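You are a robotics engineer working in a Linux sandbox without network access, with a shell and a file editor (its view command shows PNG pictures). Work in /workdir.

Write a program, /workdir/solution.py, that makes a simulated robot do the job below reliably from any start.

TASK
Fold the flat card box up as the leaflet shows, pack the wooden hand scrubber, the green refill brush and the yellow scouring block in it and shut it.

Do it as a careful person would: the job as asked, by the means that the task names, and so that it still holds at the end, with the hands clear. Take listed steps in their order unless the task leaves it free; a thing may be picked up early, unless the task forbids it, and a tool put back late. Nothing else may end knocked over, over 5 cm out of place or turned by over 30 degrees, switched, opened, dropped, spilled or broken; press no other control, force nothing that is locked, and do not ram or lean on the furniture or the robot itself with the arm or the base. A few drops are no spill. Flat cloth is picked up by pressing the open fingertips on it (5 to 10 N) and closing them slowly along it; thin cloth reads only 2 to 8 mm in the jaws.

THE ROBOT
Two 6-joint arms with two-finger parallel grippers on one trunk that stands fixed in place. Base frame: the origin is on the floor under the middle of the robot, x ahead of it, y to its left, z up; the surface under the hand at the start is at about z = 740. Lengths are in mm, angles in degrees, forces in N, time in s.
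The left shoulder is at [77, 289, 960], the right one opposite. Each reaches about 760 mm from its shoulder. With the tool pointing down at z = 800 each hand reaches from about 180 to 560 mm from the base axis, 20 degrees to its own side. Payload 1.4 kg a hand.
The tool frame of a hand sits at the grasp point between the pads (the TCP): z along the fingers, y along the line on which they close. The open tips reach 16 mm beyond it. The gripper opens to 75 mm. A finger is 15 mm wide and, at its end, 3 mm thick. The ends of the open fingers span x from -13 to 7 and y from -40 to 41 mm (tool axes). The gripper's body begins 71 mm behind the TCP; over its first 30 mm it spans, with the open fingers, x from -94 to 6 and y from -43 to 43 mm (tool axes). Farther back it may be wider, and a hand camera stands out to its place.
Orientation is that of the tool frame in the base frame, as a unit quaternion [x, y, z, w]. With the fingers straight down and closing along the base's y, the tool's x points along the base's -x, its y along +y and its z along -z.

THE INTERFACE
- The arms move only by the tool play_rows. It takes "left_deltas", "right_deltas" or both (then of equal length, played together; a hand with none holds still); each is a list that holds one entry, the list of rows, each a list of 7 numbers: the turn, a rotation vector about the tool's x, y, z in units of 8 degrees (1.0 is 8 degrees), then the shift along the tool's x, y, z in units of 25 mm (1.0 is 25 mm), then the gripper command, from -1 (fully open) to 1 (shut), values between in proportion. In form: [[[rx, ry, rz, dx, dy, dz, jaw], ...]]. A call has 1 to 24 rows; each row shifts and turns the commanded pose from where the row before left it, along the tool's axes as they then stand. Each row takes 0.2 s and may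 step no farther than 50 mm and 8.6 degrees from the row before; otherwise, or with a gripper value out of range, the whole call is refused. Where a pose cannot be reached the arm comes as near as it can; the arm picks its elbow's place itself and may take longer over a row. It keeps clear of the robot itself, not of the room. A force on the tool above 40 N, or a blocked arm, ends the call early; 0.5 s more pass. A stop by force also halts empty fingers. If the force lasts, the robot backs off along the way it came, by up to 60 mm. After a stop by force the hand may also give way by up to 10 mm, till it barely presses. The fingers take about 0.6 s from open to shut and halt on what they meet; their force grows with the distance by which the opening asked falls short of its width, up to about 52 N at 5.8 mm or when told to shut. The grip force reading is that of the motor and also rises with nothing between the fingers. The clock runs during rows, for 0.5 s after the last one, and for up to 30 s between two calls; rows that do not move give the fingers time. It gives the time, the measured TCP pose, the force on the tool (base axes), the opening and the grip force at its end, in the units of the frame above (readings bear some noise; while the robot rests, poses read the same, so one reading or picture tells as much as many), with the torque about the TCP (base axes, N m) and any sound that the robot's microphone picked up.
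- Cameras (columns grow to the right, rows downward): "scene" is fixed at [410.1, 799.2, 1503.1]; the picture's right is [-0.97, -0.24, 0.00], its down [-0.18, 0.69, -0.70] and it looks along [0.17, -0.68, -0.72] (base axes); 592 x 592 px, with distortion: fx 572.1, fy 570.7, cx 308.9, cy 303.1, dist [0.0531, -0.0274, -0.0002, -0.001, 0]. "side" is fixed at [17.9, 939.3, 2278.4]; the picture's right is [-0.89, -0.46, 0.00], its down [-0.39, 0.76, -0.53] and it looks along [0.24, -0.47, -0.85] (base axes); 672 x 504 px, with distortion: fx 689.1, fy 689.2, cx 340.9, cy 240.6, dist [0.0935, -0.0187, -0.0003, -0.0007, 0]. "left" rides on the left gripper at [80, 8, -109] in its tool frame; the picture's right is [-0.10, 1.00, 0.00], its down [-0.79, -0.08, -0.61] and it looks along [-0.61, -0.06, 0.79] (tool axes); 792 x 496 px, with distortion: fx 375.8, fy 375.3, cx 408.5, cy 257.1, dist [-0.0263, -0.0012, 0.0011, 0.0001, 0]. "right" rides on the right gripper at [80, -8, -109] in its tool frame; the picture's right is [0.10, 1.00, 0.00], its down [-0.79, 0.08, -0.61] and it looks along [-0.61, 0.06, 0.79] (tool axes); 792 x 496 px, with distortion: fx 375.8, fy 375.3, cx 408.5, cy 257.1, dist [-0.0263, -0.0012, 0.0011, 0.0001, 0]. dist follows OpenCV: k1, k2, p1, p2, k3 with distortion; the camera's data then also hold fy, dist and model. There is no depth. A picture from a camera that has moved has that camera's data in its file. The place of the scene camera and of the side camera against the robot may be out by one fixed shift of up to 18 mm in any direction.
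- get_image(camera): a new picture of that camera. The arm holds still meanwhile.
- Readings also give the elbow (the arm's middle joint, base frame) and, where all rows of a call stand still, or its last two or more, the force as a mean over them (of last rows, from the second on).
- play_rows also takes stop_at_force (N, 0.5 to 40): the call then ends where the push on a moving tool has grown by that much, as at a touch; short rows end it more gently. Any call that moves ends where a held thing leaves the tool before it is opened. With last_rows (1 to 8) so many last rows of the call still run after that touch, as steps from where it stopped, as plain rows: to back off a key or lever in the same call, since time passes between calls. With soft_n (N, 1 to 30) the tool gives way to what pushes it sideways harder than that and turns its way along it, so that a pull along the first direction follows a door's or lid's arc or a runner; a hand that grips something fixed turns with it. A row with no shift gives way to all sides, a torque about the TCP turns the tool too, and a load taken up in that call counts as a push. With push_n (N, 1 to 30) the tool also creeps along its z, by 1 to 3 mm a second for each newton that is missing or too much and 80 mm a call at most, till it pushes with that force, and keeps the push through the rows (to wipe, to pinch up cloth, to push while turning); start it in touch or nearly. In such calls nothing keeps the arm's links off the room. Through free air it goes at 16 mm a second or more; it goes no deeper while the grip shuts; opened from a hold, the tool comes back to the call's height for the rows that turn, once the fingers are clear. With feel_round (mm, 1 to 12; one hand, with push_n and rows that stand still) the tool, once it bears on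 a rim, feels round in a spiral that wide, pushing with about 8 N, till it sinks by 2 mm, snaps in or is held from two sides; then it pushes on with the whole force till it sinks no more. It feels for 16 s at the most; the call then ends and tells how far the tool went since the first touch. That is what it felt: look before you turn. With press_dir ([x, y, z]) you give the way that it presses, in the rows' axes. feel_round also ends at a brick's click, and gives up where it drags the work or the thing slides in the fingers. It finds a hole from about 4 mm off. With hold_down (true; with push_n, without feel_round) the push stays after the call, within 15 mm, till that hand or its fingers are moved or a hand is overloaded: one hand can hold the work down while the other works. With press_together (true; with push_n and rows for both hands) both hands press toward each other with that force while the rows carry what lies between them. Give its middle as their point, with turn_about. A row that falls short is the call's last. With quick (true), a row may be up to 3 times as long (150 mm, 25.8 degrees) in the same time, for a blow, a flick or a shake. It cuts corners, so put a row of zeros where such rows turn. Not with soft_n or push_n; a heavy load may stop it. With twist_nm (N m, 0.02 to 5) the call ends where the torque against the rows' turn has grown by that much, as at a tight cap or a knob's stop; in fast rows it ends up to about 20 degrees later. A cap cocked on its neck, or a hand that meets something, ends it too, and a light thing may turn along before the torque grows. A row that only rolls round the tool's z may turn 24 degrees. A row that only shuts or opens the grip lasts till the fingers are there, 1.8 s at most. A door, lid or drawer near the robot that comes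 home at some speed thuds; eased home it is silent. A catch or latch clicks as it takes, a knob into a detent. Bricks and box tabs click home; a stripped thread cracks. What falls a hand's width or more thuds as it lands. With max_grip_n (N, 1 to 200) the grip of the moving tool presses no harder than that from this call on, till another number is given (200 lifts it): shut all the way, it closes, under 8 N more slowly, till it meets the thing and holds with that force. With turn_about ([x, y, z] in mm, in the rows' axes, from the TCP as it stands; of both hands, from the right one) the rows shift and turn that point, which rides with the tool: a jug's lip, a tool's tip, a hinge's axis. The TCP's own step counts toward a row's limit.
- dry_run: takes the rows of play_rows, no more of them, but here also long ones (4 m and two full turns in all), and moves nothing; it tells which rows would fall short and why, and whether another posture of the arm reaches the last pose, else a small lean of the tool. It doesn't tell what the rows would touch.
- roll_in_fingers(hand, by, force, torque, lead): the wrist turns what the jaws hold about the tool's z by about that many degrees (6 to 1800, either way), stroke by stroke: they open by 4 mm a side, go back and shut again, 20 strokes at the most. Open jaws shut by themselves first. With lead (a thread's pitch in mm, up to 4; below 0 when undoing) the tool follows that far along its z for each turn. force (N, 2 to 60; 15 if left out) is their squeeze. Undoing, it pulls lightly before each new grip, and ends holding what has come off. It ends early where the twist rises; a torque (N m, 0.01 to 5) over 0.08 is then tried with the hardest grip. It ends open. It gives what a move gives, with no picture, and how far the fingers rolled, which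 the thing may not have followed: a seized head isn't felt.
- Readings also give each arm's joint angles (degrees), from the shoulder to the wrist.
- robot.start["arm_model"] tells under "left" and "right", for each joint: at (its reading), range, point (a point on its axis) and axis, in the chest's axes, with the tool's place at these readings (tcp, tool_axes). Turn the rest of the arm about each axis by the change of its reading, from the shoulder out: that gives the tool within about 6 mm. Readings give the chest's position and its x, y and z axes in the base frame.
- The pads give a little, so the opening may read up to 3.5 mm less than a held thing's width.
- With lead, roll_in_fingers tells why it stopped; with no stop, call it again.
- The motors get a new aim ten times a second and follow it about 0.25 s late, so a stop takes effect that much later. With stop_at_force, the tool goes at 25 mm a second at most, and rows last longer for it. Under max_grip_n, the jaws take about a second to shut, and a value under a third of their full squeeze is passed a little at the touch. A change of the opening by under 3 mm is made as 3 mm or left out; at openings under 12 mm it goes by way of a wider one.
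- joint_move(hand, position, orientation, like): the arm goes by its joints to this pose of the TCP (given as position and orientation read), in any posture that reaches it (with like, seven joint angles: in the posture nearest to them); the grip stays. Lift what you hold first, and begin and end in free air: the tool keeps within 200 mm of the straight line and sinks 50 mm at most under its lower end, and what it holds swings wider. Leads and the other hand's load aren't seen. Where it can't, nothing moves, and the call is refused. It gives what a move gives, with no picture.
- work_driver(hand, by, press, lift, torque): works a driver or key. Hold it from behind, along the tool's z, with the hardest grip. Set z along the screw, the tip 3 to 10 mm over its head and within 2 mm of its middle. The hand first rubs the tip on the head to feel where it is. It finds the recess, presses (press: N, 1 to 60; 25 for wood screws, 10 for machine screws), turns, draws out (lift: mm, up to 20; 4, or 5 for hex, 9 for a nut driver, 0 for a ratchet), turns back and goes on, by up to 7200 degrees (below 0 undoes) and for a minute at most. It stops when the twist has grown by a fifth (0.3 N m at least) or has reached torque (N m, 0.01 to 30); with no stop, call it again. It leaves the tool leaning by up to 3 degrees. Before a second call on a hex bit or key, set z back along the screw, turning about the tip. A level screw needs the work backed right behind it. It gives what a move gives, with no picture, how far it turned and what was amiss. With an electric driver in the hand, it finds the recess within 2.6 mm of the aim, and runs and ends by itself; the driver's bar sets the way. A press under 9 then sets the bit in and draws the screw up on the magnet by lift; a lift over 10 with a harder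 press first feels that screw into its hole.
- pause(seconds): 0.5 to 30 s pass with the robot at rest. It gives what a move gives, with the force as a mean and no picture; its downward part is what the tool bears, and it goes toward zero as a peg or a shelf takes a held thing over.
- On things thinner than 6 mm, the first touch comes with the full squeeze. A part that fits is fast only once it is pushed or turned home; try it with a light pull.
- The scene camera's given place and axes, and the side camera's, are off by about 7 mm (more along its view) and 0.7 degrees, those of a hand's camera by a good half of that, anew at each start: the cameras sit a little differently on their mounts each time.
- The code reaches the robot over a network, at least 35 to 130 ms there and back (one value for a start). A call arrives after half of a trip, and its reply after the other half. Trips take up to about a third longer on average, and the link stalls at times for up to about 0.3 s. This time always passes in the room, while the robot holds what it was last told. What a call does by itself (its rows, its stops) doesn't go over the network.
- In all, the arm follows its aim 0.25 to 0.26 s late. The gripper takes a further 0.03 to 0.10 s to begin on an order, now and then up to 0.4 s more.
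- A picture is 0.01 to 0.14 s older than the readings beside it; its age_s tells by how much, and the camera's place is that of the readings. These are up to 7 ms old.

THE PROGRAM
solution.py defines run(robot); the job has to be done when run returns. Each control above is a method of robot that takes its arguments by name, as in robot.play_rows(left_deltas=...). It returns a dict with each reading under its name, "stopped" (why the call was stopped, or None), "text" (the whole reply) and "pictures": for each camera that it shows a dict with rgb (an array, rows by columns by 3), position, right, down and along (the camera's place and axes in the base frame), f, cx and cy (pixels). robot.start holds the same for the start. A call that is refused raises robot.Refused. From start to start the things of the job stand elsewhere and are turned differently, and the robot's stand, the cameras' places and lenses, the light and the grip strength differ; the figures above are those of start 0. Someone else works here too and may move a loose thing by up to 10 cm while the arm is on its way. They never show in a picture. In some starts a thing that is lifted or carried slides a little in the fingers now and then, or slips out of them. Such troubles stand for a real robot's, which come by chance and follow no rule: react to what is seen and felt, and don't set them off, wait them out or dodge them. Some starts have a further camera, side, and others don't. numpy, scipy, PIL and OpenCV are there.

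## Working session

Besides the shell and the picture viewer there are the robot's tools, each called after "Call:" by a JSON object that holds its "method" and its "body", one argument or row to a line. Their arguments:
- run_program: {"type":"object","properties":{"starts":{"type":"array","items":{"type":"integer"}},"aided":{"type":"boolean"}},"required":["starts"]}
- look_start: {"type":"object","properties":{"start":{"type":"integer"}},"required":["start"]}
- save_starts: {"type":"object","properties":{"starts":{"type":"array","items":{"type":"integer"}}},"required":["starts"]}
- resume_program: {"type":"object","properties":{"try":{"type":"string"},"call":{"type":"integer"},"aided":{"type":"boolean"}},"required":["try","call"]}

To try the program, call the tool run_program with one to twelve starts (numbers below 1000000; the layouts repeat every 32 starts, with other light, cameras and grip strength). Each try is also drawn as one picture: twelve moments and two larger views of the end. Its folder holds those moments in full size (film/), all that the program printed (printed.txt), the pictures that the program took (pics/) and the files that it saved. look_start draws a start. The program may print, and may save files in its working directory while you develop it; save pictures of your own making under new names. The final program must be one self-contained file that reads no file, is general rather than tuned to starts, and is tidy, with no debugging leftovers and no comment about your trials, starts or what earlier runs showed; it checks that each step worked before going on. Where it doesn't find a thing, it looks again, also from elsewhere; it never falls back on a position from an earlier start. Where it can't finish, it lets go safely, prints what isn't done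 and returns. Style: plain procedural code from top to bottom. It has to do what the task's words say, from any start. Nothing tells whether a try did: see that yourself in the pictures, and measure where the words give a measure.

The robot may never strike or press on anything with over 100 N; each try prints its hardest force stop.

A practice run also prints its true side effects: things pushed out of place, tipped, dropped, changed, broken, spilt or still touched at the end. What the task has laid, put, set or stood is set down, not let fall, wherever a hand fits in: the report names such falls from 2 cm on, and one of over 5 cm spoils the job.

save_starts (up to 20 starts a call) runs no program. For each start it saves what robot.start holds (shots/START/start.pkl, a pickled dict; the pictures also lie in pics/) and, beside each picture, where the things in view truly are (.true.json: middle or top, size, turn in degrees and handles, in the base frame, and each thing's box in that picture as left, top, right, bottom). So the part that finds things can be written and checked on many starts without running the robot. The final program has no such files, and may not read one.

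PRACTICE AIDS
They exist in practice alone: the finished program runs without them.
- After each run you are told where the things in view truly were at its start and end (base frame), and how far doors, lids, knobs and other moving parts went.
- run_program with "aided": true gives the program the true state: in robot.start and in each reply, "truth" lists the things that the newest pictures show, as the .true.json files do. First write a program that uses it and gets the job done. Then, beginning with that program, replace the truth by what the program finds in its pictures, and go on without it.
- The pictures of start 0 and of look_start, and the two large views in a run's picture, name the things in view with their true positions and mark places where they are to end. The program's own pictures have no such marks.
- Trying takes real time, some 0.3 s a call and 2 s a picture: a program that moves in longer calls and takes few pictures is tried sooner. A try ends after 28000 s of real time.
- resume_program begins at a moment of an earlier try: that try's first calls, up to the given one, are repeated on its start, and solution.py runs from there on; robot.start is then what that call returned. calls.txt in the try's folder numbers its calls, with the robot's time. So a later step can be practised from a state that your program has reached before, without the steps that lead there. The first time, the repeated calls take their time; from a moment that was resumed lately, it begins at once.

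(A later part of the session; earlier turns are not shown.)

```bash
cd /workdir/dev; cat d_fold.py
```

```text
# ---------------------------------------------------------------- planning a stroke, holding the card down

GOOD, POOR = -1., -2.  # values of a plan: good enough as the box lies, and not to be tried


def plan_stroke(h, poses, gaps, boxes, low, high, cost, skip=(), other=None):
    """The best parameters of a stroke. poses(P) gives the tool's pose at each of the box's states."""
    def score(P):
        T = poses(P[:, None])
        q = joints(h, T)
        jumps = np.abs(np.diff(q, axis=1)).max((1, 2)) > 120
        return (merit(q, clearance(h, q, gaps, boxes, other, skip, False), 5).min(1) - cost(P) - 3 * jumps
                + merit(joints(h, backed(T[:, [0, -1]], 50)), 99).min(1) / 2)

    return search(score, low, high)


def swept_balls(h, poses, gap, force=(0, 0, 0)):
    """The room that an arm takes in these poses, and where it is commanded to be to push with this force."""
    q = joints(h, poses).reshape(-1, 6)
    middles, radii = arm_balls(h, np.vstack([q, q + load_for(h, q, force)]), gap)
    return middles.reshape(-1, 3), np.tile(radii, len(middles))


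def off_table(points):
    return np.maximum(S['edge'] + 15 - points[..., 0], 0) / 10


def plan_hold(h, other, boxes, low, high, aim=(0, 0), leeway=(300, 300), height=CARD):
    """A pose over the blank in which the shut fingertips press down, clear of the other arm and of the panels.
    They must not lean far the way they close, or they catch the card."""
    touched = lying() if height == CARD else FRONT

    def poses(P):
        return shift(vec(P[..., 3], P[..., 4], height)) @ leaning(P) @ shift(-TIP)

    def score(P):
        T = blank_pose() @ poses(P)
        q = joints(h, T)
        every = np.repeat(q[:, None], np.broadcast(*boxes.values()).size, 1)
        tips = np.repeat(apply(T, TIP)[:, None, None], every.shape[1], 1)
        clear = np.minimum(clearance(h, every, 0, boxes, tips=False), box_distance(tips, boxes, touched)[..., 0] - 6).min(1)
        pressed = q + load_for(h, q, -24 * UP)
        strain = np.maximum(np.abs(pressed - q).max(1) / 14 - 1, 0) + 15 * np.maximum(np.abs(T[:, 2, 1]) - .53, 0)
        middles, radii = arm_balls(h, np.array([q, pressed]), 0)
        clear = np.minimum(clear, (body_distance(middles) - radii).min((0, 2)) + 5)
        apart = (arm_distance(middles, other) - radii).min((0, 2))
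        return (merit(q, np.minimum(clear, apart / 2)) + merit(joints(h, backed(T, 70)), 99) + merit(pressed, 99) / 2
                - norm(norm(slack(h, q))) / 25 + .25 - strain + np.minimum(apart / 60 - 1, 0) / 3 - off_table(apply(T, TIP))
                - (norm(P[:, :2]) / 100)**2 - norm((P[:, 3:] - aim) / leeway)**2)

    best, value = search(score, (-50, -50, -180, *low), (50, 50, 180, *high))
    return poses(best), value


def hold(h, spot, against=(0, 0, 0), force=20):
    approach(h, blank_pose() @ spot, 70, 0)
    S[h]['holds'] = T = blank_pose() @ spot
    go(h, backed(T, 6), exact=True)
    q = joints(h, T)
    load = load_for(h, q, -force * UP)
    felt = np.linalg.solve(jacobian(h, q, TIP).T, STIFFNESS * (load + np.clip(load, -FRICTION, FRICTION)))[:3]
    go(h, T, step=2, force=-force * min(1, 25 / norm(felt), 14 / np.abs(load).max()) * UP)
    if norm(against):
        follow(h, [q], load=S[h]['load'] + load_for(h, q, against))
    hand, share = S[h], min(1, 28 / norm(S['reply'][h + '_wrist_force']))
    send(h, [hand['q'] + share * (hand['command'] - hand['q'])] * 2)
    show('holds', h)


def let_go(h):
    T = S[h].pop('holds')
    go(h, shift(4 * UP) @ T, step=2)
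    go(h, stand_off(h, T, 70))


def ease_off(h, poses, gaps=None):
    follow(h, joints(h, poses), gaps, np.linspace(S[h]['load'], 0, len(poses) + 1)[1:])


def pusher(name, points, tilt, lean, flip, reach):
    """Poses in which the jaws close across a panel's crease and a fingertip is at the points. The wrist tilts
    outward and leans along the crease; reach is the fingertip's distance outward from the middle of the jaws."""
    out, sign = outward(name), np.where(flip > 0, 1, -1)
    R = rz(atand(out[1], out[0])) @ ry(tilt) @ rx(lean) @ rz(-90 * sign) @ DOWN
    return shift(points) @ R @ shift(-TIP - vec(0, sign * reach, 0))


def outward(name):
    return (blank_pose() @ CREASES[name])[:3, 0]


def bear(h, T, finger, out, push):
    """Sets a fingertip on the table outside its place in pose T and pushes it inward. Gives the table's felt height."""
    go(h, shift(5 * out + 5 * UP) @ T, exact=True)
    q = joints(h, shift(5 * out - 1.5 * UP) @ T)
    follow(h, [q], load=load_for(h, q, -3 * UP, finger))
    felt = shift((apply(true_pose(h), finger) - apply(T, finger)) * UP)
    show('table', h, finger)
    q = joints(h, felt @ T)
    follow(h, [q, q], load=load_for(h, q, -push * out - [[2], [1]] * UP, finger), tail=1)
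    show('bears', h, finger)
    return felt


def prying_cost(h, name, P, edge):
    """There must be bare table to start from, and neither touch nor push may be lost in the joints' friction."""
    lost, out = slack(h, joints(h, pusher(name, edge, P[..., 0], P[..., 1], P[..., 2], 37.5))), outward(name)
    return (off_table(edge + 8 * out) + np.maximum(1.5 - room_distance(edge + 15 * out) / 18, 0)
            + np.maximum(norm(out @ lost) - 9, 0) / 12 + np.maximum(norm(UP @ lost) - 11, 0) / 12)


def more_push():
    """Each new attempt pries harder, till the third."""
    return 1.5 * (S['attempt'] % 3)


def pry(h, name, P, edge, pushes):
    """Raises a flat panel's edge along these points: the outer finger bears on it and takes it along by friction."""
    out, pushes = outward(name), pushes + more_push()
    poses = pusher(name, edge, P[0], P[1], P[2], 37.5)
    finger = TIP + [0, 37.5 * np.sign(out @ poses[0][:3, 1]), 0]
    travel(h, joints(h, shift(5 * out + 35 * UP) @ poses[0]), 75)
    poses = bear(h, poses[0], finger, out, pushes[0]) @ poses
    q = joints(h, np.concatenate([poses[1:], shift(np.outer([0, 10, 20, 30], out)) @ poses[-1]]))
    follow(h, q, load=load_for(h, q, -np.r_[pushes[1:], pushes[-1] / 2, 0, 0, 0][:, None] * out, finger))
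    show('pried', h, finger, h)


# ---------------------------------------------------------------- the sides and the lid's wings

FLAPS = {}  # width, middle of the straight edge, room along it, where the other hand may hold
for hand_name in HANDS:
    near, far = sorted((-55 * SIDE[hand_name], 15 * SIDE[hand_name]))
    FLAPS[hand_name + ' side'] = 53.5, 0, 25, (near, -55), (far, 55)
    FLAPS[hand_name + ' lid wing'] = 45, -212 * SIDE[hand_name], 12, (near, 165), (far, 255)


def side_poses(name, P, a):
    """The parameters: tilt and lean while prying, which finger, place along the crease, tilt and lean while pushing."""
    points = face(name, state({name: a}), FLAPS[name][0] + np.interp(a, [0, 45], [-4, -12.5]), P[..., 3], .5)
    points[..., 2] = np.maximum(points[..., 2], TABLE + 1.5)
    return pusher(name, points, P[..., 4], P[..., 5], P[..., 2], 17)


def first_angle(name):
    """Where the finger starts behind a panel: on the table, unless the panel stands well up."""
    return S['box'][name] - 22 if S['box'][name] > 35 else 0


def plan_side(h, name, goal):
    width, middle, room, *holding = FLAPS[name]
    a = np.array([0, 40, first_angle(name), 90, goal])
    used, out = np.arange(2 if a[2] else 0, 5), outward(name)
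    run_up = shift(np.outer([6, 0, 0 if a[2] else 14, 0, 0], out))

    def poses(P):
        edge = face(name, state({name: a[:2]}), width, P[..., 3])
        prying = pusher(name, edge, P[..., 0], P[..., 1], P[..., 2], 37.5)
        return (run_up @ np.concatenate([prying, side_poses(name, P, a[2:])], -3))[..., used, :, :]

    def cost(P):
        prying = prying_cost(h, name, P, face(name, state({name: 0}), width, P[:, 3]))
        q = joints(h, poses(P[:, None]))
        middles, radii = arm_balls(h, q, 34)
        cramped = np.clip(46 - q[..., 2], 0, 20) / 15 + np.clip(10 - (body_distance(middles) - radii).min(-1), 0, 15) / 10
        return (((P - [8, 0, 0, middle, 38, 0]) / [30, 50, 99, 100, 50, 60])**2).sum(1) + prying * (not a[2]) + cramped.max(1)

    P, value = plan_stroke(h, poses, np.where(used < 2, 75, 34), state({name: a[used]}),
                           (6, -15, -1, middle - room, 25, -24), (16, 15, 1, middle + room, 45, 24), cost)
    work = swept_balls(h, poses(P)[-2:], 34, -5 * out - 6 * UP)
    if not a[2]:
        work = join(work, swept_balls(h, poses(P)[:2], 75, -12 * out))
    aim, leeway = (0, P[3] * PANELS[name][1][0]), (300, 300 if a[2] else 100)
    spot, held = plan_hold(OTHER[h], work, state({name: a[2:]}), *holding, aim, leeway) if value > POOR else (None, 0)
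    return value + held, h, P, spot


def pushed_angle(name, T, gap):
    """The angle to which the fingertips, at pose T, push a panel from its outer face; gap's sign picks the finger."""
    X = apply(inv(hinge(name)) @ T, [(x, gap / 2 + y * np.sign(gap), 15.5) for x in (-4.2, 6.8) for y in (0, 2.4)])
    return ((atand(X[:, 2], X[:, 0]) + 90) % 360 - 90 + atand(CARD / 2, norm(X[:, ::2]))).max()


def fold_side(name, goal, h, P, spot):
    """Gets a finger under the panel and pushes it over to the goal, from where it springs back."""
    finger, out, aim, felt = TIP + [0, 17 * np.sign(P[2]), 0], outward(name), first_angle(name), np.eye(4)
    hold(OTHER[h], spot, (3 + more_push()) * out)
    approach(h, side_poses(name, P, aim), 55, 34)
    ears = [ear for ear in EARS if PANELS[ear][0] == name and S['box'][ear] < 5]
    S['unsure'] = [([name], ANGLES)] + [(ears, np.arange(-36, 1, 4))] * bool(ears)
    if S['box'][name] < 6:
        pry(h, name, P, face(name, state({name: np.linspace(0, 44, 8)}), FLAPS[name][0], P[3]), np.full(8, 10.))
    if aim:
        go(h, side_poses(name, P, aim), exact=True)
    else:
        start = shift(4 * out) @ side_poses(name, P, 0)
        travel(h, joints(h, shift(15 * out + 25 * UP) @ start), 34)
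        felt = bear(h, start, finger, out, 5)
    force = 3
    for _ in range(16):
        aim = pushed_angle(name, inv(felt) @ true_pose(h), 2 * finger[1])
        debug(' [%.0f %.1fN r%.0f]' % (aim, force, norm(apply(inv(hinge(name)) @ inv(felt) @ true_pose(h), finger)[::2])), end='')
        if aim > goal - 2:
            break
        a = aim + min(goal - aim, 18) * np.array([1, 2, 3]) / 3
        ways = plane(name, state({name: a + np.interp(a, [0, 45], [40, 0])}))[:, :3, 2]
        force = push(h, felt @ side_poses(name, P, a), ways, force, most=12 if goal > 100 else 5, point=finger)
    show('over', h, finger, h)
    ease_off(h, side_poses(name, P, np.linspace(aim, min(aim, 90) - 20, 9)))
    set_gap(h, 60)
    back_off(h, 50)
    S['box'].update({name: max((aim - 18) * 2 / 3, 0), **dict.fromkeys(ears, -14)})
    let_go(OTHER[h])


# ---------------------------------------------------------------- the ears

def ear_poses(name, P, a):
    """The shut fingertips go round low down, but lift the ear over the slots in the base. The parameters are the
    tool's leans and roll, at 0 and at 155."""
    low = apply(inv(CREASES[name]) @ CREASES[PANELS[name][0]], [6, 0, 0])[1]
    points = face(name, state({name: a}), 47, low, 4)
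    points[..., 2] = TABLE + np.interp(a, [45, 95, 115, 150], [8.5, 20, 21, 12])
    late = np.clip(np.asarray(a) / 155, 0, 1)[..., None]
    return shift(points) @ leaning(P[..., :3] * (1 - late) + (P[..., 3:] + P[..., :3] * [0, 0, 1]) * late) @ shift(-TIP)


def plan_ear(h, name, goal):
    """The fingers must meet the ear at its lower edge: higher up they would push the side over instead."""
    a = np.array([-30, 0, 30, 55, 110, goal - 5])
    planes = plane(name, state({name: a, PANELS[name][0]: 88}))
    x0, x1, thick = finger_section(-29)
    corners = [(x, y, -29) for x in (x0, x1) for y in (-thick, thick)]

    def cost(P):
        spare = -apply(inv(planes) @ ear_poses(name, P[:, None], a), corners)[..., 2].max(2)
        return np.maximum([4, 11, 10, 5, -8, -2] - spare, 0).max(1) / 10 + ((P / [120, 120, 999, 90, 90, 400])**2).sum(1)

    P, value = plan_stroke(h, lambda P: ear_poses(name, P, a), 0, None, (-45, -45, -180, -40, -40, -120),
                           (45, 45, 180, 40, 40, 120), cost, [name])
    work = swept_balls(h, ear_poses(name, P, a), 0, 4 * planes[:, :3, 2])
    spot, held = plan_hold(OTHER[h], work, state({name: a[1::2]}), (-70, -120), (70, 160)) if value > POOR else (None, 0)
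    return value + held, h, P, spot


def fold_ear(name, goal, h, P, spot):
    a = np.linspace(S['box'][name] - 20, goal, 31)
    hold(OTHER[h], spot)
    approach(h, ear_poses(name, P, a[0]), 60, 0)
    S['unsure'] = [([PANELS[name][0]], ANGLES[14:25]), ([name], np.arange(-32, 113, 4))]
    path, ways, force = ear_poses(name, P, a), plane(name, state({name: a + 10}))[:, :3, 2], 0
    go(h, path[0], exact=True)
    for i in range(1, 31, 5):
        force = push(h, path[i:i + 5], ways[i:i + 5], force, most=6)
        debug(' [%.0f %.1fN]' % (a[i + 4], force), end='')
    show('over', h, TIP, h)
    ease_off(h, ear_poses(name, P, np.linspace(goal, 60, 14)))
    back_off(h, 60)
    S['box'][name] = 85
    let_go(OTHER[h])


# ---------------------------------------------------------------- the front wall

ROLL = np.array([  # angles of the three panels, fingertip from the inner wall's crease, tilt, opening
    (0, 0, 0, 42, 44, 0), (10, 13, 13, 38, 44, 0), (8, 29, 29, 16, 44, 0), (45, 23, 22, 12, 42, 0),
    (90, 30, 10, 14, 40, 36), (90, 48, 17, 22, 40, 46), (90, 68, 27, 23, 38, 41), (90, 86, 37, 20, 32, 31),
    (90, 98, 47, 17, 22, 21), (90, 98, 62, 21, 12, 17), (90, 98, 54, 38, 0, 27)], float)
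RAISED, ROLLED = 4, 10
FRONT = ('front wall', 'wall top', 'inner wall')
SEATED = dict(zip(FRONT, (90, 84, 96)))
RAISED_STATES = np.array([(wall, top, top / 6) for wall in range(0, 57, 4) for top in range(0, 33, 8)])
ROLLED_STATES = np.array([(wall, *top) for wall in range(34, 59, 6) for top in (
    (10, 0), (20, 2), (30, 3), (42, 4), (56, 4), (70, 4), (84, 6), (52, 18), (57, 35), (57, 51), (45, 66))]
                         + [(90, 70, 108), (90, 84, 96)])


def roll_state(k):
    *angles, radius, tilt, gap = [np.interp(k, np.arange(len(ROLL)), column) for column in ROLL.T]
    return state(dict(zip(FRONT, angles))), radius, tilt, gap


def roll_poses(P, k):
    """The inner finger pushes the inner wall up and over, while the outer one comes to back the front wall.
    It keeps near the inner wall's crease, or that would take all the bend and leave the tabs too high.
    The parameters: tilt while prying, lean, which finger, place along the crease."""
    box, radius, tilt, gap = roll_state(k)
    points = face('inner wall', box, radius, P[..., 3], 1.5)
    points[..., 2] = np.maximum(points[..., 2], TABLE + 4)
    return pusher('front wall', points, tilt, P[..., 1], P[..., 2], -gap / 2)


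def roll_begin():
    """Where in the roll the wall is taken up, as far as it has sprung back."""
    wall, *top = (S['box'][name] for name in FRONT)
    return 6 if wall > 30 and sum(top) > 75 else 3 if wall > 35 else 0


def roll_start(P, begin):
    out = outward('front wall')
    return shift(40 * out + 7 * UP if begin else 15 * out) @ roll_poses(P, np.full(1, begin))


def plan_roll(h, name, end):
    begin, flat = roll_begin(), state(dict.fromkeys(FRONT, np.zeros(1)))
    k = np.unique(np.clip([0, 2, 3, 5, 7, 10], begin, end))

    def poses(P):
        prying = pusher(name, face(name, flat, 110.7, P[..., 3]), P[..., 0], P[..., 1], P[..., 2], 37.5)
        return np.concatenate([roll_start(P, begin) if begin else prying, roll_poses(P, k)], -3)

    def cost(P):
        prying = prying_cost(h, name, P, face(name, flat, 110.7, P[:, 3]))
        return (((P - [8, 0, 0, 0]) / [30, 40, 99, 60])**2).sum(1) + prying * (not begin)

    P, value = plan_stroke(h, poses, [ROLL[begin, 5] if begin else 75, *ROLL[k, 5]], roll_state(np.r_[begin, k])[0],
                           (6, -12, -1, -18), (16, 12, 1, 18), cost, FRONT)
    work = swept_balls(h, poses(P), 50, -5 * outward(name) - 2 * UP)
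    spot, held = plan_hold(OTHER[h], work, roll_state(k[::2])[0], (-70, 0), (70, 55), (0, 15)) if value > POOR else (None, 0)
    return value + held, h, P, spot, end


def plan_front(h, name, _):
    """Where there is no room to reach the whole roll, the wall is only raised at first: then it needs less."""
    plans = [plan_roll(h, name, ROLLED)]
    if plans[0][0] < GOOD and not roll_begin():
        value, *how = plan_roll(h, name, RAISED)
        plans.append((value + GOOD, *how))
    return max(plans, key=first)


def fold_front(name, _, h, P, spot, end):
    """Raises the front wall, rolls the inner wall over it and seats the tabs. A wall that has sprung back half rolled
    is stood up again by the outer finger."""
    out, begin = outward(name), roll_begin()
    hold(OTHER[h], spot, (1 + more_push()) * out)
    approach(h, roll_start(P, begin)[0], 70, ROLL[begin, 5])
    start, = roll_start(P, begin)
    S['unsure'] = [(FRONT, RAISED_STATES if begin < RAISED else ROLLED_STATES)]
    if face('inner wall', S['box'], 50.7)[2] < TABLE + 9 and not begin:
        a = np.linspace(0, 22, 13)
        pry(h, name, P, face('inner wall', state(dict.fromkeys(FRONT, a)), 50.7, P[3]), np.interp(a, [2, 10], [10.8, 8.8]))
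        go(h, stand_off(h, start, 50), gap=0)
    go(h, start, exact=True)
    go(h, roll_poses(P, begin), step=5)
    force = 2
    for k in range(begin, end):
        steps = k + np.arange(1, 7) / 6
        poses, gaps = roll_poses(P, steps), roll_state(steps)[3]
        if k < RAISED:
            servo(h, poses, gaps, most=9)
        else:
            S['unsure'] = [(FRONT, ROLLED_STATES)]
            # The wall is only just kept upright: pressed inward, it would swing the ears into the inner wall's way.
            inward = -np.outer(np.interp(steps, [4, 6, 8], [3, .5, 3.5]), out)
            force = push(h, poses, np.tile(-UP, (6, 1)), min(force, 5) if k == 9 else force, gaps, 17, beside=inward)
            for _ in range(2):
                if (true_pose(h) - poses[-1])[2, 3] > 4 and force < 17:
                    force = push(h, poses[-1:], -UP[None], force, most=17, beside=inward[-1:])
        show('k%d %.0fN gap %.0f' % (k + 1, force, opening(h)), h, TIP, h if k in ROLL_SHOWS else None)
    if end == ROLLED:
        seat_tabs(h, pusher(name, face(name, state({name: 90}), 11, P[3], -5), 0, P[1], P[2], 0))
    else:
        ease_off(h, roll_poses(P, np.linspace(end, 2.5, 10)), [0])
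        back_off(h, 60)
        S['box'].update(zip(FRONT, (48, 10, 5)))
    let_go(OTHER[h])


def unload(h):
    follow(h, joints(h, true_pose(h)[None]))


def strip(h, foot, grip):
    """Squeezes the two walls together at their foot, then draws the inner one down in a light grip."""
    q = joints(h, foot)
    for gap in (27, 21, 27):
        above = (true_pose(h) - foot)[2, 3]
        if above > 6:
            follow(h, [q] * 3, [gap], load_for(h, q, -min(above / 2, 9) * UP))
            show('down %d' % gap, h)
    unload(h)
    set_gap(h, 0)
    show('squeezed gap %.1f' % opening(h), h, TIP, h)
    if opening(h) < 5:
        raise Setback('the inner wall is not between the fingers')
    set_gap(h, 0, grip)
    q = joints(h, true_pose(h))
    for force in (10, 16, 22):
        if S['clicks'] < 2:
            follow(h, [q] * 3, load=load_for(h, q, -force * UP))
            show('strip %d gap %.1f grip %.0f' % (force, opening(h), S['reply'][h + '_gripper_force']), h, TIP, h)


def seat_tabs(h, foot):
    """Strips the inner wall down till its tabs are heard to click into their slots."""
    for grip in (10, 14, 7, 12):
        try:
            strip(h, foot, grip)
        except Setback as setback:
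            print(setback)
        unload(h)
        if S['clicks'] >= 2:
            S['box'].update(SEATED, **dict.fromkeys(SIDES, 90))
            S.update(seated=True, unsure=[], loose=set())
        if S['seated'] or opening(h) < 5:
            break
        set_gap(h, 16)
        go(h, shift(3 * UP) @ foot, step=5, exact=True)
    set_gap(h, 30)
    back_off(h, 65)


# ---------------------------------------------------------------- moving a panel, or the box, in a pinch

def pinch_poses(name, boxes, P):
    """The fingers on both faces of a panel. The parameters: the tips' distance from its crease, their place along
    the crease, the tool's lean along it, and which way round the hand is."""
    return (plane(name, boxes) @ shift(vec(P[..., 0], P[..., 1], 0)) @ rz(P[..., 2] - 90) @ rx(90)
            @ rz(180 * (P[..., 3] > 0)) @ shift(-TIP))


def plan_pinch(h, name, changes, radius=30, room=45, lean=55):
    boxes = stages(changes, np.r_[0, np.linspace(0, len(changes), 3 * len(changes) + 1)])
    gaps = np.r_[40, np.full(3 * len(changes) + 1, 3)]
    P, value = plan_stroke(h, lambda P: pinch_poses(name, boxes, P), gaps, boxes, (radius, -room, -lean, -1),
                           (radius, room, lean, 1), lambda P: (P[:, 1] / 150)**2 + (P[:, 2] / 120)**2, [name])
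    return value, h, name, P


def lead(h, name, P, changes):
    """Pinches a panel, takes it through these changes of the box and lets it go."""
    away = 55 / cosd(P[2])
    approach(h, pinch_poses(name, S['box'], P), away, 40)
    go(h, pinch_poses(name, S['box'], P), exact=True)
    set_gap(h, 0)
    for change in changes:
        ends = pinch_poses(name, stages([change], [0, 1]), P)
        n = int(max(norm((ends[1] - ends[0])[:3, 3]) / 9, norm(turn_of(inv(ends[0]) @ ends[1])) / 3.5)) + 2
        boxes = stages([change], np.arange(1, n + 1) / n)
        for part in np.array_split(np.arange(n), n // 8 + 1):
            if opening(h) < 1:
                raise Setback(f'the {name} is not between the fingers')
            servo(h, pinch_poses(name, boxes, P)[part], most=6, down=2.5, gain=.6)
            S['box'] = {key: values[part[-1]] for key, values in boxes.items()}
    show('led', h)
    unload(h)
    set_gap(h, 30)
    back_off(h, away)


def standing_sides():
    return [name for name in SIDES if S['box'][name] > 55]


def plan_carry(changes, hands=HANDS):
    return max((plan_pinch(h, name, changes) for h in hands for name in standing_sides()), key=first)


def carry(changes, h, name, P):
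    park(OTHER[h])
    lead(h, name, P, changes)


def plan_upright(h, name, goal):
    return plan_pinch(h, name, [{name: goal}])


def set_upright(name, goal, *how):
    """Folding its ears leaves a side leaning outward."""
    S['unsure'] = [([name], ANGLES[14:25])]
    carry([{name: goal}], *how)


def placed(places):
    return state(dict(zip(PLACE, np.moveaxis(places, -1, 0))))


def route_to(goal):
    """The changes by which the box slides to this place, on a curve that keeps it clear."""
    start = np.array([S['box'][key] for key in PLACE])
    way = np.r_[goal[:2] - start[:2], wrap(goal[2] - start[2])]

    def places(bulge, n):
        t = np.arange(1, n + 1)[:, None] / n
        return start + t * way + sind(180 * t) * bulge[..., None, :]

    def score(bulge):
        room = np.minimum(box_room(placed(places(bulge, 12))), 18)
        return room.min(1) + room.mean(1) - norm(bulge) / 25

    bulge, _ = search(score, (-120, -120, -30), (120, 160, 30))
    debug('  route', start, goal, bulge, box_room(placed(places(bulge, 12))).round())
    return [dict(zip(PLACE, place)) for place in places(bulge, 4 if norm(bulge) > 15 or abs(way[2]) > 40 else 2)]


def best_place(homes, turns, judge, value):
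    """The place near a home that is judged best, or None if none beats the present one's value. The first home is
    preferred. With no value given, any place will do that is well away from the present one."""
    box, best, unit = S['box'], None, np.array([1, 2, .5])
    value, apart = (POOR, 40) if value is None else (value, 0)
    for rank, home in enumerate(homes):
        places = home + np.mgrid[-60:141:20, -60:201:20, -turns:turns + 1:8].reshape(3, -1).T
        places = places[(box_room(placed(places)) > 12) & (norm((places - [box[key] for key in PLACE]) / unit) > apart)]
        for _ in range(10):
            if value > GOOD - .6 * rank or not len(places):
                break
            place = places[norm((places - home) / unit).argmin()]
            places = places[norm((places - place) / unit) > 30]
            S['box'] = placed(place)
            judged, S['box'] = judge(), box
            debug('  place', place, round(judged, 2))
            if judged > value + .1:
                best, value = place, judged
    return best


def drag(goal):
    """Presses the open fingertips on the flat blank and slides it, without turning it."""
    way = (goal - blank_pose()[:3, 3]) * [1, 1, 0]
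    t = np.linspace(0, 1, int(norm(way) / 30) + 2)[:, None]

    def poses(P):
        return shift(t * way) @ blank_pose() @ shift(vec(P[..., 0], P[..., 1], CARD)) @ rz(P[..., 2]) @ DOWN @ shift(-TIP)

    P, value, h = max([(*plan_stroke(h, poses, 75, None, (-45, -40, -180), (45, 120, 180),
                                     lambda P: (norm(P[:, :2] - [0, 40]) / 150)**2), h) for h in HANDS], key=second)
    debug('  drag', h, way, P, round(value, 2))
    if value < POOR:
        raise Setback('no hand can move the box from where it is')
    park(OTHER[h])
    approach(h, poses(P)[0], 70, 75)
    path, force = poses(P), -12 * UP
    go(h, backed(path[0], 5), exact=True)
    go(h, path[0], step=2, force=force)
    for T in [*path[1:], path[-1]]:
        q = line(h, T, 5)
        follow(h, q, load=load_for(h, q, force))
        force = force + .1 * (T - true_pose(h))[:3, 3] * [1, 1, 0]
    slid = true_pose(h) - path[0]
    S['box'].update(x=S['box']['x'] + slid[0, 3], y=S['box']['y'] + slid[1, 3])
    go(h, true_pose(h))
    back_off(h, 70)
    look()


def relocate(homes, judge, value):
    """Slides the box to where the next stroke can be made: by a side wall, with a new grip where one won't do."""
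    if not standing_sides():
        goal = best_place([(470, max(S['box']['y'], 130), S['box']['yaw'])], 0, judge, value)
        return goal is not None and drag(goal)
    goal = best_place(homes, 24, judge, value)
    changes = [] if goal is None else route_to(goal)
    while changes:
        plans = []
        for n in range(len(changes), 0, -1):
            plans.append((*plan_carry(changes[:n]), n))
            if plans[-1][0] > GOOD:
                break
        value, h, name, P, n = max(plans, key=first)
        debug('  carry', h, name, P, n, round(value, 2))
        if value < POOR:
            raise Setback('no hand can move the box from where it is')
        carry(changes[:n], h, name, P)
        changes = changes[n:]
        look()


# ---------------------------------------------------------------- the back wall and the lid's flap

TIPPING = [{'tip': 92, 'back wall': 92}, {'tip': 38, 'back wall': 38}]
TIPPED = np.array([(tip * a, a) for tip in (0, 1) for a in ANGLES[:15]])  # the tray or the lid may be the one to lie
LID_UNSURE = [([name], ANGLES[:25]) for name in ('back wall', 'lid', 'lid flap')]
CREASED = {'back wall': 39, 'lid': 30, 'lid flap': 45}


def plan_tipping(h, *_):
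    return plan_carry(TIPPING, [h])


def tip_tray(_, __, *how):
    """Folds the back wall by tipping the tray onto it; the lid stays flat on the table for its wings' sake."""
    S['unsure'] = [(['tip', 'back wall'], TIPPED)]
    carry(TIPPING, *how)


def plan_lowering(h, *_):
    """The tray is laid down only on bare table, and where the lid can be shut."""
    value, *how = plan_carry([{'tip': 0}], [h])
    value += min(box_room(state({'tip': 0})) / 12 - 1, 0) * 2
    if value > POOR:
        box, S['box'] = S['box'], state({'tip': 0, **CREASED})
        value, S['box'] = min(value, max(plan_shut(h)[0] for h in HANDS)), box
    return value, *how


def lower_tray(_, __, *how):
    S['unsure'] = [(['tip'], np.array([0, S['box']['tip']]))]
    carry([{'tip': 0}], *how)


def lid_slope():
    return S['box']['back wall'] + S['box']['lid']


def creasing():
    """The changes that crease lid and flap. A lid that has sunk back is bent farther the next time."""
    return [{'back wall': 45, 'lid': 25}, {'lid': 63 + 7 * min(S['attempt'], 2)}, {'back wall': 38, 'lid': 18, 'lid flap': 95}]


def plan_flap(h, name, _):
    value, _, _, P = plan_pinch(h, name, creasing(), 18, 30, 40)
    boxes = stages(creasing(), np.arange(0, 3.1, .5))
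    work = swept_balls(h, pinch_poses(name, boxes, P), 20)
    spot, held = plan_hold(OTHER[h], work, boxes, (-50, -40), (50, 30)) if value > POOR else (None, 0)
    return value + held, h, P, spot


def fold_flap(name, _, h, P, spot):
    """Creases lid and flap only so far that the flap will press on the inner wall and keep the lid shut."""
    hold(OTHER[h], spot)
    S['unsure'] = LID_UNSURE
    lead(h, name, P, creasing() + [{'back wall': 45, 'lid': 25, 'lid flap': 50}])
    S['box'].update(CREASED)
    let_go(OTHER[h])


def creased(name, tries):
    """The lid must stand high enough for a hand to get behind it."""
    return S['box'][name] > 28 - 2 * tries and lid_slope() > 52 - 2 * tries
```

```bash
cd /workdir/dev; cat k_main.py f_shut.py j_look.py b_move.py
```

```text
# ---------------------------------------------------------------- the job

def withdraw():
    """Takes the load off both hands, frees the fingers and backs them off."""
    for h in sorted(HANDS, key=lambda h: 'holds' in S[h]):
        S[h].pop('holds', None)
        try:
            unload(h)
            if opening(h) > 1:
                set_gap(h, min(opening(h) + 20, 75))
            if apply(true_pose(h), TIP)[2] < TABLE + 110 or clearance(h, S[h]['q'], opening(h)) < 30:
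                back_off(h, 70)
        except Setback as setback:
            print(setback)


def recover(setback, chance=0):
    """Gets the hands clear after a setback and finds the box again."""
    print(setback)
    withdraw()
    try:
        look(chance)
    except Setback as another:
        if chance == 3:
            raise
        recover(another, chance + 1)


def work(names, plan, act, goal, homes, done):
    """Works on these creases till done(name, tries) holds for each, looking after every stroke. Where the arms
    can't do any of them as the box lies, or keep failing there, it is moved toward a home; a crease that springs back
    is bent farther."""
    tries, attempts, goals = dict.fromkeys(names, 0), dict.fromkeys(names, 0), dict.fromkeys(names, goal)

    def choose():
        plans = []
        for name in left:
            plans += [(*plan(h, name, goals[name]), name) for h in HANDS]
            if max(plans, key=first)[0] > GOOD:
                break
        return max(plans, key=first)

    for _ in range(2 * len(names) + 8):
        left = sorted((name for name in names if not done(name, tries[name])), key=attempts.get)
        if not left:
            return
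        name, S['attempt'] = left[0], attempts[left[0]]
        try:
            value, *how, name = choose()
            stuck = attempts[name] in (3, 6)
            if value < GOOD or stuck:
                debug('  in place', name, round(value, 2))
                relocate(homes, lambda: choose()[0], None if stuck else value)
                value, *how, name = choose()
            if value < POOR:
                raise Setback(f'the {name} is out of reach')
            debug('==', name, goals[name], *[a for a in how if np.size(a) < 9], round(value, 2))
            S['attempt'] = attempts[name]
            act(name, goals[name], *how)
            tries[name] += 1
            look()
            if goal > 100 and S['box'][name] > 60:
                goals[name] = min(goals[name] + 6, 171)
        except Setback as setback:
            recover(setback)
        attempts[name] += 1
    if not all(done(name, tries[name]) for name in left):
        raise Setback(f'the {" and the ".join(left)} could not be folded')


def reaches(angle, leeway=4):
    """The test that a crease has got so far; one that springs back each time is let off a little."""
    return lambda name, tries: S['box'][name] > angle - leeway * min(max(tries - 1, 0), 3)


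def pack_all():
    """Takes the things in turn, the handiest first. After a setback the box is looked for, and brought back if it has
    been moved."""
    attempts = dict.fromkeys(ITEMS, 0)
    for _ in range(20):
        name = min(attempts, key=lambda name: attempts[name] - 3 * in_box(S[name]) + 1.5 * (best_grasp(name, S[name])[0] < GOOD))
        S['attempt'] = attempts[name]
        attempts[name] += 1
        try:
            if pack_next(name):
                del attempts[name]
        except Setback as setback:
            recover(setback)
            if max(plan_shut(h)[0] for h in HANDS) < GOOD:
                work(['lid'], plan_shut, lambda *_: None, 0, LID_HOME, lambda _, tries: tries)
        if not attempts:
            return
    raise Setback(f'the {" and the ".join(attempts)} could not be packed')


EAR_HOME, FRONT_HOME, TIP_HOME = [(405, 100, -95)], [(380, 100, 0)], [(390, 110, -35)]  # where both arms work best
WING_HOME, LID_HOME = [(290, 110, -100), (530, 220, 90)], [(390, 110, -8)]
STEPS = [
    ('folding the sides up', lambda: work(SIDES, plan_side, fold_side, 151, EAR_HOME, reaches(78))),
    ('folding the ears in', lambda: work(EARS, plan_ear, fold_ear, 160, EAR_HOME, reaches(72))),
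    ('setting the sides upright', lambda: work(SIDES, plan_upright, set_upright, 93, EAR_HOME, lambda name, tries: tries or S['box'][name] > 83)),
    ('rolling the front wall', lambda: work(['front wall'], plan_front, fold_front, 0, FRONT_HOME, lambda *_: S['seated'])),
    ('folding the back wall', lambda: work(['back wall'], plan_tipping, tip_tray, 0, TIP_HOME, lambda *_: S['box']['tip'] > 20)),
    ('folding the wings in', lambda: work(WINGS, plan_side, fold_side, 167, WING_HOME, reaches(88, 1))),
    ('laying the tray down', lambda: work(['base'], plan_lowering, lower_tray, 0, LID_HOME, lambda *_: not S['box']['tip'])),
    ('folding the flap in', lambda: work(['lid flap'], plan_flap, fold_flap, 0, LID_HOME, creased)),
    ('packing', pack_all),
    ('shutting the lid', lambda: work(['lid'], plan_shut, shut_lid, 0, LID_HOME, is_shut))]


def run(robot):
    done = 0
    try:
        start_up(robot)
        for _, step in STEPS:
            step()
            done += 1
    except Setback as setback:
        print(f'{setback}. Not done:', ', '.join(name for name, _ in STEPS[done:]))
        withdraw()
    for h in HANDS:
        park(h)


# ---------------------------------------------------------------- shutting the lid

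ASTRIDE = 56  # opening with one fingertip on the lid and one behind the back wall
SHUTTING = [{'back wall': 90, 'lid': 45}, {'lid': 62}, {'lid flap': 80}, {'lid': 64, 'lid flap': 106}, {'lid': 76},
            {'lid': 90, 'lid flap': 90}]


def astride_poses(P, k):
    """The parameters: lean along the crease, which finger, place along the crease."""
    box = stages(SHUTTING, k)
    tilt = np.degrees(np.arccos(np.clip((1 + 50 * sind(box['lid'])) / (ASTRIDE + 1.2), 0, 1)))
    tilt = np.where(np.asarray(k) < 2, np.interp(k, [0, 2], [np.clip(115 - lid_slope(), 55, 75), 38]), tilt)
    return pusher('lid', face('lid', box, 50, P[..., 2], .5), tilt, P[..., 0], P[..., 1], -ASTRIDE / 2 - 1.2)


def tuck_poses(P, k):
    """The parameters: lean along the crease, which way round the hand is, place along the crease, tilt."""
    points = face('lid flap', stages(SHUTTING, k), 28, P[..., 2], np.interp(k, [2, 4], [1, 2.4]))
    return pusher('lid', points, P[..., 3], P[..., 0], P[..., 1], 0)


def plan_shut(h, *_):
    """This hand lowers the lid; the other one backs the front wall and then tucks the flap in."""
    k, late = np.array([0, 1, 2, 5.]), np.array([2, 3, 4, 5.])
    P, value = plan_stroke(h, lambda P: astride_poses(P, k), ASTRIDE, stages(SHUTTING, k), (-20, -1, -15), (20, 1, 15),
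                           lambda P: (P[:, 0] / 40)**2 + (P[:, 2] / 60)**2)
    if value < POOR:
        return value, h
    work = swept_balls(h, astride_poses(P, k), ASTRIDE, -8 * outward('lid') - 5 * UP)
    Q, tuck = plan_stroke(OTHER[h], lambda Q: tuck_poses(Q, late), 0, stages(SHUTTING, late), (-30, -1, -15, -50),
                          (30, 1, 15, -20), lambda Q: (((Q - [0, 0, 0, -30]) / 60)**2).sum(1), other=work)
    spot, held = plan_hold(OTHER[h], work, stages(SHUTTING, [0, 1, 1.5, 2]), (-10, -86), (10, -86), (0, -86), height=0)
    return value + tuck + held / 2, h, P, Q, spot


def press_lid(h, P, finger, ks, force, most):
    for k in ks:
        force = push(h, astride_poses(P, k), plane('lid', stages(SHUTTING, k))[:, :3, 2], force, most=most, point=finger)
        debug(' [k%.1f %.1fN]' % (k[-1], force), end='')
    show('lid', h, finger, OTHER[h])
    if force > .6 * most:
        raise Setback('the lid does not go down')


def tuck_flap(h, P, Q, finger):
    """The other hand bends the flap in and takes the lid down with it, while this one backs the box."""
    g, out, start = OTHER[h], outward('lid'), tuck_poses(Q, 2)
    travel(g, joints(g, stand_off(g, start, 50)), 0)
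    go(g, backed(start, 5), exact=True)
    force, (backing, _) = 0, split_load(h, S[h]['q'], S[h]['load'], finger)
    for k in np.linspace(2, 5, 37)[1:].reshape(-1, 3):
        slid = shift(out * (out @ (apply(true_pose(h), finger) - apply(astride_poses(P, k[0]), finger))))
        ways = -plane('lid', stages(SHUTTING, k))[:, :3, 0]
        before, force = force, push(g, slid @ tuck_poses(Q, k), ways, force, most=11)
        path = joints(h, astride_poses(P, k))
        backing = backing - (force - before) * (ways[-1] @ out) * out
        follow(h, path, load=load_for(h, path, backing, finger), tail=1)
        give = np.radians(jacobian(h, path[-1], finger)[:3] @ load_for(h, path[-1], np.eye(3), finger).T)
        backing = backing + .5 * np.linalg.solve(give, lag(h, path[-1], finger))
        show('k%.2f %.1fN back %s' % (k[-1], force, blank_pose()[:3, :3].T @ backing), g, TIP, g if k[-1] in (3, 4, 5) else None)


def shut_lid(_, __, h, P, Q, spot):
    g, out = OTHER[h], outward('lid')
    finger = TIP - [0, (ASTRIDE / 2 + 1.2) * np.sign(P[1]), 0]
    hold(g, spot, force=14)
    behind = shift(-15 * plane('lid')[:3, 2])
    approach(h, behind @ astride_poses(P, 0), 40, ASTRIDE)
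    S['unsure'] = LID_UNSURE
    go(h, behind @ astride_poses(P, 0), exact=True)
    go(h, astride_poses(P, 0), step=5)
    press_lid(h, P, finger, np.linspace(0, 2, 25)[1:].reshape(-1, 4), 1, 9)
    let_go(g)
    tuck_flap(h, P, Q, finger)
    S['box'].update({'back wall': 89, 'lid': 91, 'lid flap': 88})
    path = joints(h, astride_poses(P, np.array([5.1, 5.2])))
    follow(h, path, load=load_for(h, path, -5 * UP - 2 * out, finger))
    go(g, shift(10 * UP - 10 * out) @ true_pose(g), step=4)
    go(g, shift(70 * UP) @ true_pose(g))
    press_lid(h, P, finger, np.linspace(5.2, 6, 9)[1:].reshape(-1, 2), 5, 12)
    back_off(h, 50)


def is_shut(*_):
    return S['box']['back wall'] > 75 and lid_slope() > 160


# ---------------------------------------------------------------- keeping track of the box

ANGLES = np.arange(0, 113, 4)
LOOKS = [(-10, 30, 0, 340), (-30, 15, 50, 400), (10, 40, -50, 400)]


def track(views, box, unsure):
    """Fits the box to the views; the creases just worked are searched over their whole range. Gives the state and
    the share of its silhouette that was found."""
    place = dict(x=12, y=12, yaw=5)
    box = fit_box(views, box, place, reaches=(20, 14, 10, 7))[0]
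    for names, angles in unsure:
        box = scan_angles(views, box, names, angles)
    loose = {name: 5 for name in sorted(S['loose']) if box[name] != 0}
    box, _, _, found = fit_box(views, box, {**place, **loose}, reaches=(10, 7, 5, 4, 4))
    if box['tip']:
        box['tip'] = box['back wall'] = (box['tip'] + box['back wall']) / 2
    return box, sum(f.sum() for f in found) / (sum(len(f) for f in found) + 1)


def look(begin=0):
    """Finds the box anew with both hands' cameras, from other places if need be. A lid may have sprung open."""
    S['loose'].update(name for names, _ in S['unsure'] for name in names)
    guesses = [S['box']] + [state(CREASED)] * int(S['box']['lid'] > 45)
    shown = [(box, S['loose'] | {'base'}) for box in guesses]
    shown += [(with_angles(S['box'], names, angle), names) for names, angles in S['unsure'] for angle in angles[[0, -1]]]
    points = np.vstack([apply(T, RIM[name]) for box, names in shown for name, T in panel_poses(box).items() if name in names])
    every = [([name], ANGLES) for name in PANELS if name in S['loose']]
    for wanted in np.roll(LOOKS, -begin, 0):
        left = viewpoint('left', points, wanted)
        right = viewpoint('right', points, wanted, arm_balls('left', left, 75))
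        travel('right', right, 0)
        travel('left', left, 0)
        views = [take_view(h) for h in HANDS]
        debug_views(views, True)
        fits = [track(views, guess, S['unsure']) for guess in guesses]
        if max(fits, key=second)[1] < .75:
            fits += [track(views, locate_box(views, guess, 125, 40), S['unsure']) for guess in guesses]
        box, share = max(fits, key=second)
        if share < .55:
            box, share = max((box, share), track(views, box, S['unsure'] + every), key=second)
        debug_box('look %.2f' % share, box)
        if share > .55:
            S.update(box=box, unsure=[])
            return
    raise Setback('the box is not to be seen as it should be')


def approach(h, T, distance, gap):
    """Goes to within this distance of a pose and makes sure from there that the box is where it was."""
    travel(h, joints(h, stand_off(h, T, distance)), gap)
    view = take_view(h)
    box, _, _, (found,) = fit_box([view], S['box'], dict(x=4, y=4, yaw=2))
    debug_views([view], None)
    debug_box('glance %s %d/%d' % (h, found.sum(), len(found)), box, False)
    if len(found) > 25 and found.mean() < .3 or norm((blank_pose(box) - blank_pose())[:3, 3]) > 12:
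        raise Setback('the box has moved')
    S['box'] = box

# ---------------------------------------------------------------- moving

def read_pose(h):
    T = shift(S['reply'][h + '_position'])
    T[:3, :3] = Rotation.from_quat(S['reply'][h + '_orientation']).as_matrix()
    return T


def listen(reply):
    S['clicks'] += str(reply.get('heard')).count('click')


def read(reply):
    """Takes in a reply; the pose reading refines the rounded joint angles."""
    S['reply'] = reply
    listen(reply)
    for h in HANDS:
        q = np.delete(reply[h + '_joint angles'], 2)
        T, T0 = read_pose(h), fk(h, q)
        miss = np.r_[(T - T0)[:3, 3], np.radians(turn_of(T @ inv(T0)))]
        weight = np.repeat([10, 1000], 3)
        A = np.vstack([np.radians(jacobian(h, q, np.zeros(3))) * weight[:, None], np.eye(6) * 30])
        S[h]['q'] = q + np.linalg.lstsq(A, np.r_[miss * weight, np.zeros(6)], rcond=None)[0]


def relax(h):
    """Commands the pose in which the arm stands, as after a stop its last command is unknown. An elbow that has
    gone past straight is bent back."""
    hand, reply = S[h], S['reply']
    hand['command'], hand['load'] = hand['q'].copy() if hand['q'][2] > 14 else ik(h, read_pose(h)), np.zeros(6)
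    try:
        read(S['robot'].joint_move(hand=h, position=list(reply[h + '_position']),
                                   orientation=list(reply[h + '_orientation']), like=list(np.insert(hand['command'], 2, 0))))
    except S['robot'].Refused:
        debug('REFUSED')
        read(S['robot'].pause(seconds=.5))


def send(h, commands, gaps=None, retries=3, **options):
    """Plays joint commands, one a row (more where the step is long), with the openings in mm. A stop ends the
    push of both arms, so it is taken up again: by this arm only if that was not what held it up."""
    hand, rows, path = S[h], [], [S[h]['command']]
    for i, q in enumerate(commands):
        q = np.clip(q, LIMITS[:, 0] + [1, 1, -6, 1, 1, 1], LIMITS[:, 1] - 1)
        step = inv(fk(h, path[-1])) @ fk(h, q)
        n = int(max(norm(step[:3, 3]) / 42, norm(turn_of(step)) / 7.5)) + 1
        path += list(np.linspace(path[-1], q, n + 1)[1:])
        if gaps is not None:
            hand['gap'] = float(gaps[min(i, len(gaps) - 1)])
        T = fk(h, path[-n - 1:])
        for step in inv(T[:-1]) @ T[1:]:
            rows.append(np.r_[turn_of(step) / 8, step[:3, 3] / 25, 1 - hand['gap'] / 37.5].tolist())
    for i in range(0, len(rows), 24):
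        hand['command'] = path[min(i + 24, len(rows))]
        read(S['robot'].play_rows(**{h + '_deltas': [rows[i:i + 24]]}, **options))
        debug_reply()
        stopped, text = S['reply']['stopped'] or '', S['reply']['text']
        if stopped or 'out of reach' in text:
            harmless = 'held thing' in stopped or OTHER[h] + ' hand' in stopped if stopped else 'from this posture' in text
            for arm in (OTHER[h], h):
                wanted, load, share = S[arm]['command'], S[arm]['load'], .8 if arm + ' hand): the force' in stopped else 1
                relax(arm)
                if retries and (harmless or arm != h):
                    send(arm, [wanted - (1 - share) * load] * 2, retries=retries - 1)
                    S[arm]['load'] = share * load
            if not (harmless and retries):
                raise Setback(f'the {h} arm was held up')


def load_for(h, q, force, point=TIP):
    """The joints' deflection with which a point of the tool pushes with this force."""
    return (np.asarray(force, float)[..., None] * jacobian(h, q, point)[..., :3, :]).sum(-2) / STIFFNESS


def follow(h, path, gaps=None, load=0., tail=2):
    """Runs through joint positions, with the lag of friction and of a load added in advance."""
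    hand, commands = S[h], []
    last = hand['q'] - FLEX * hand['load']
    drag = np.clip((hand['command'] - hand['q'] - hand['load']) / FRICTION, -1, 1)
    loads = np.broadcast_to(load, np.shape(path))
    for q, load in zip(path, loads):
        drag = np.clip(drag + (q - last) / .15 + (load - hand['load']) / FRICTION, -1, 1)
        commands.append(q + FRICTION * drag + (1 + FLEX) * load)
        last, hand['load'] = q, load
    send(h, commands + commands[-1:] * tail, gaps)


def settle(h, q):
    """Takes out what is left of the lag, in free air."""
    hand = S[h]
    for _ in range(4):
        if norm(apply(fk(h, q), TIP) - apply(fk(h, hand['q']), TIP)) < 1.2:
            break
        miss, lag = q - hand['q'], hand['command'] - hand['q']
        command = np.where(lag * np.sign(miss) > .75 * FRICTION, hand['command'] + .9 * miss,
                           q + .85 * FRICTION * np.sign(miss))
        send(h, [np.where(np.abs(miss) < .08, hand['command'], command)] * 2)


def line(h, T, step=15):
    A = true_pose(h)
    swing = np.abs(joints(h, T) - joints(h, A))
    n = int(max(norm((T - A)[:3, 3]) / step, norm(turn_of(inv(A) @ T)) / 6, *swing[:4] / 3)) + 1
    return joints(h, between(A, T, np.arange(1, n + 1) / n))


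def go(h, T, step=15, gap=None, force=(0, 0, 0), point=TIP, exact=False):
    """Moves along a straight line; a force builds up on the way, an earlier one fades."""
    path = line(h, T, step)
    load = np.linspace(S[h]['load'], load_for(h, path[-1], force, point), len(path) + 1)[1:]
    follow(h, path, None if gap is None else [gap], load)
    if exact:
        settle(h, path[-1])


def slack(h, q):
    """The force at the fingertips that each joint's friction stands for."""
    return np.linalg.pinv(np.swapaxes(jacobian(h, q, TIP), -1, -2))[..., :3, :] * STIFFNESS * FRICTION


def split_load(h, q, load, point):
    """A load as a force at this point of the tool, and what that leaves over."""
    force = np.linalg.lstsq(load_for(h, q, np.eye(3), point).T, load, rcond=None)[0]
    return force, np.clip(load - load_for(h, q, force, point), -2, 2)


def lag(h, q, point):
    """How far a point of the tool is from where these joint angles would put it."""
    miss = apply(fk(h, q), point) - apply(fk(h, S[h]['q'] - FLEX * S[h]['load']), point)
    if norm(miss) > 30:
        raise Setback(f'the {h} hand is far off its path')
    return miss


def push(h, poses, ways, force, gaps=None, most=12., point=TIP, beside=(0, 0, 0)):
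    """Moves through poses while pushing along these ways, and with a set force beside that. Gives the force that the
    lag at the end calls for."""
    path = joints(h, poses)
    loads, steady = load_for(h, path, ways, point), load_for(h, path, beside, point)
    follow(h, path, gaps, force * loads + steady, tail=1)
    give = ways[-1] @ jacobian(h, path[-1], point)[:3] @ np.radians(loads[-1])
    force = np.clip(force + .8 * lag(h, path[-1], point) @ ways[-1] / give, 0, most)
    follow(h, path[-1:], None, force * loads[-1] + steady[-1], tail=1)
    return force


def servo(h, poses, gaps=None, most=12., down=99., gain=.8, point=TIP):
    """Moves through poses against a load, which is learnt from the lag and kept under most (N), downward
    under down."""
    path = joints(h, poses)
    force, rest = split_load(h, S[h]['q'], S[h]['load'], point)
    follow(h, path, gaps, load_for(h, path, force, point) + rest, tail=1)
    lag(h, path[-1], point)
    force, rest = split_load(h, path[-1], (1 + gain * FLEX) * S[h]['load'] + gain * (path[-1] - S[h]['q']), point)
    force[2] = max(force[2], -down)
    follow(h, path[-1:], None, load_for(h, path[-1], force * min(1, most / (norm(force) + 1e-6)), point) + rest, tail=1)
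    debug(' [%.0fN %.1f]' % (norm(force), opening(h)), end='')


def set_gap(h, gap, grip=200):
    send(h, [S[h]['command']] * 5, [gap], max_grip_n=grip)


def opening(h):
    return S['reply'][h + '_finger_gap']
```

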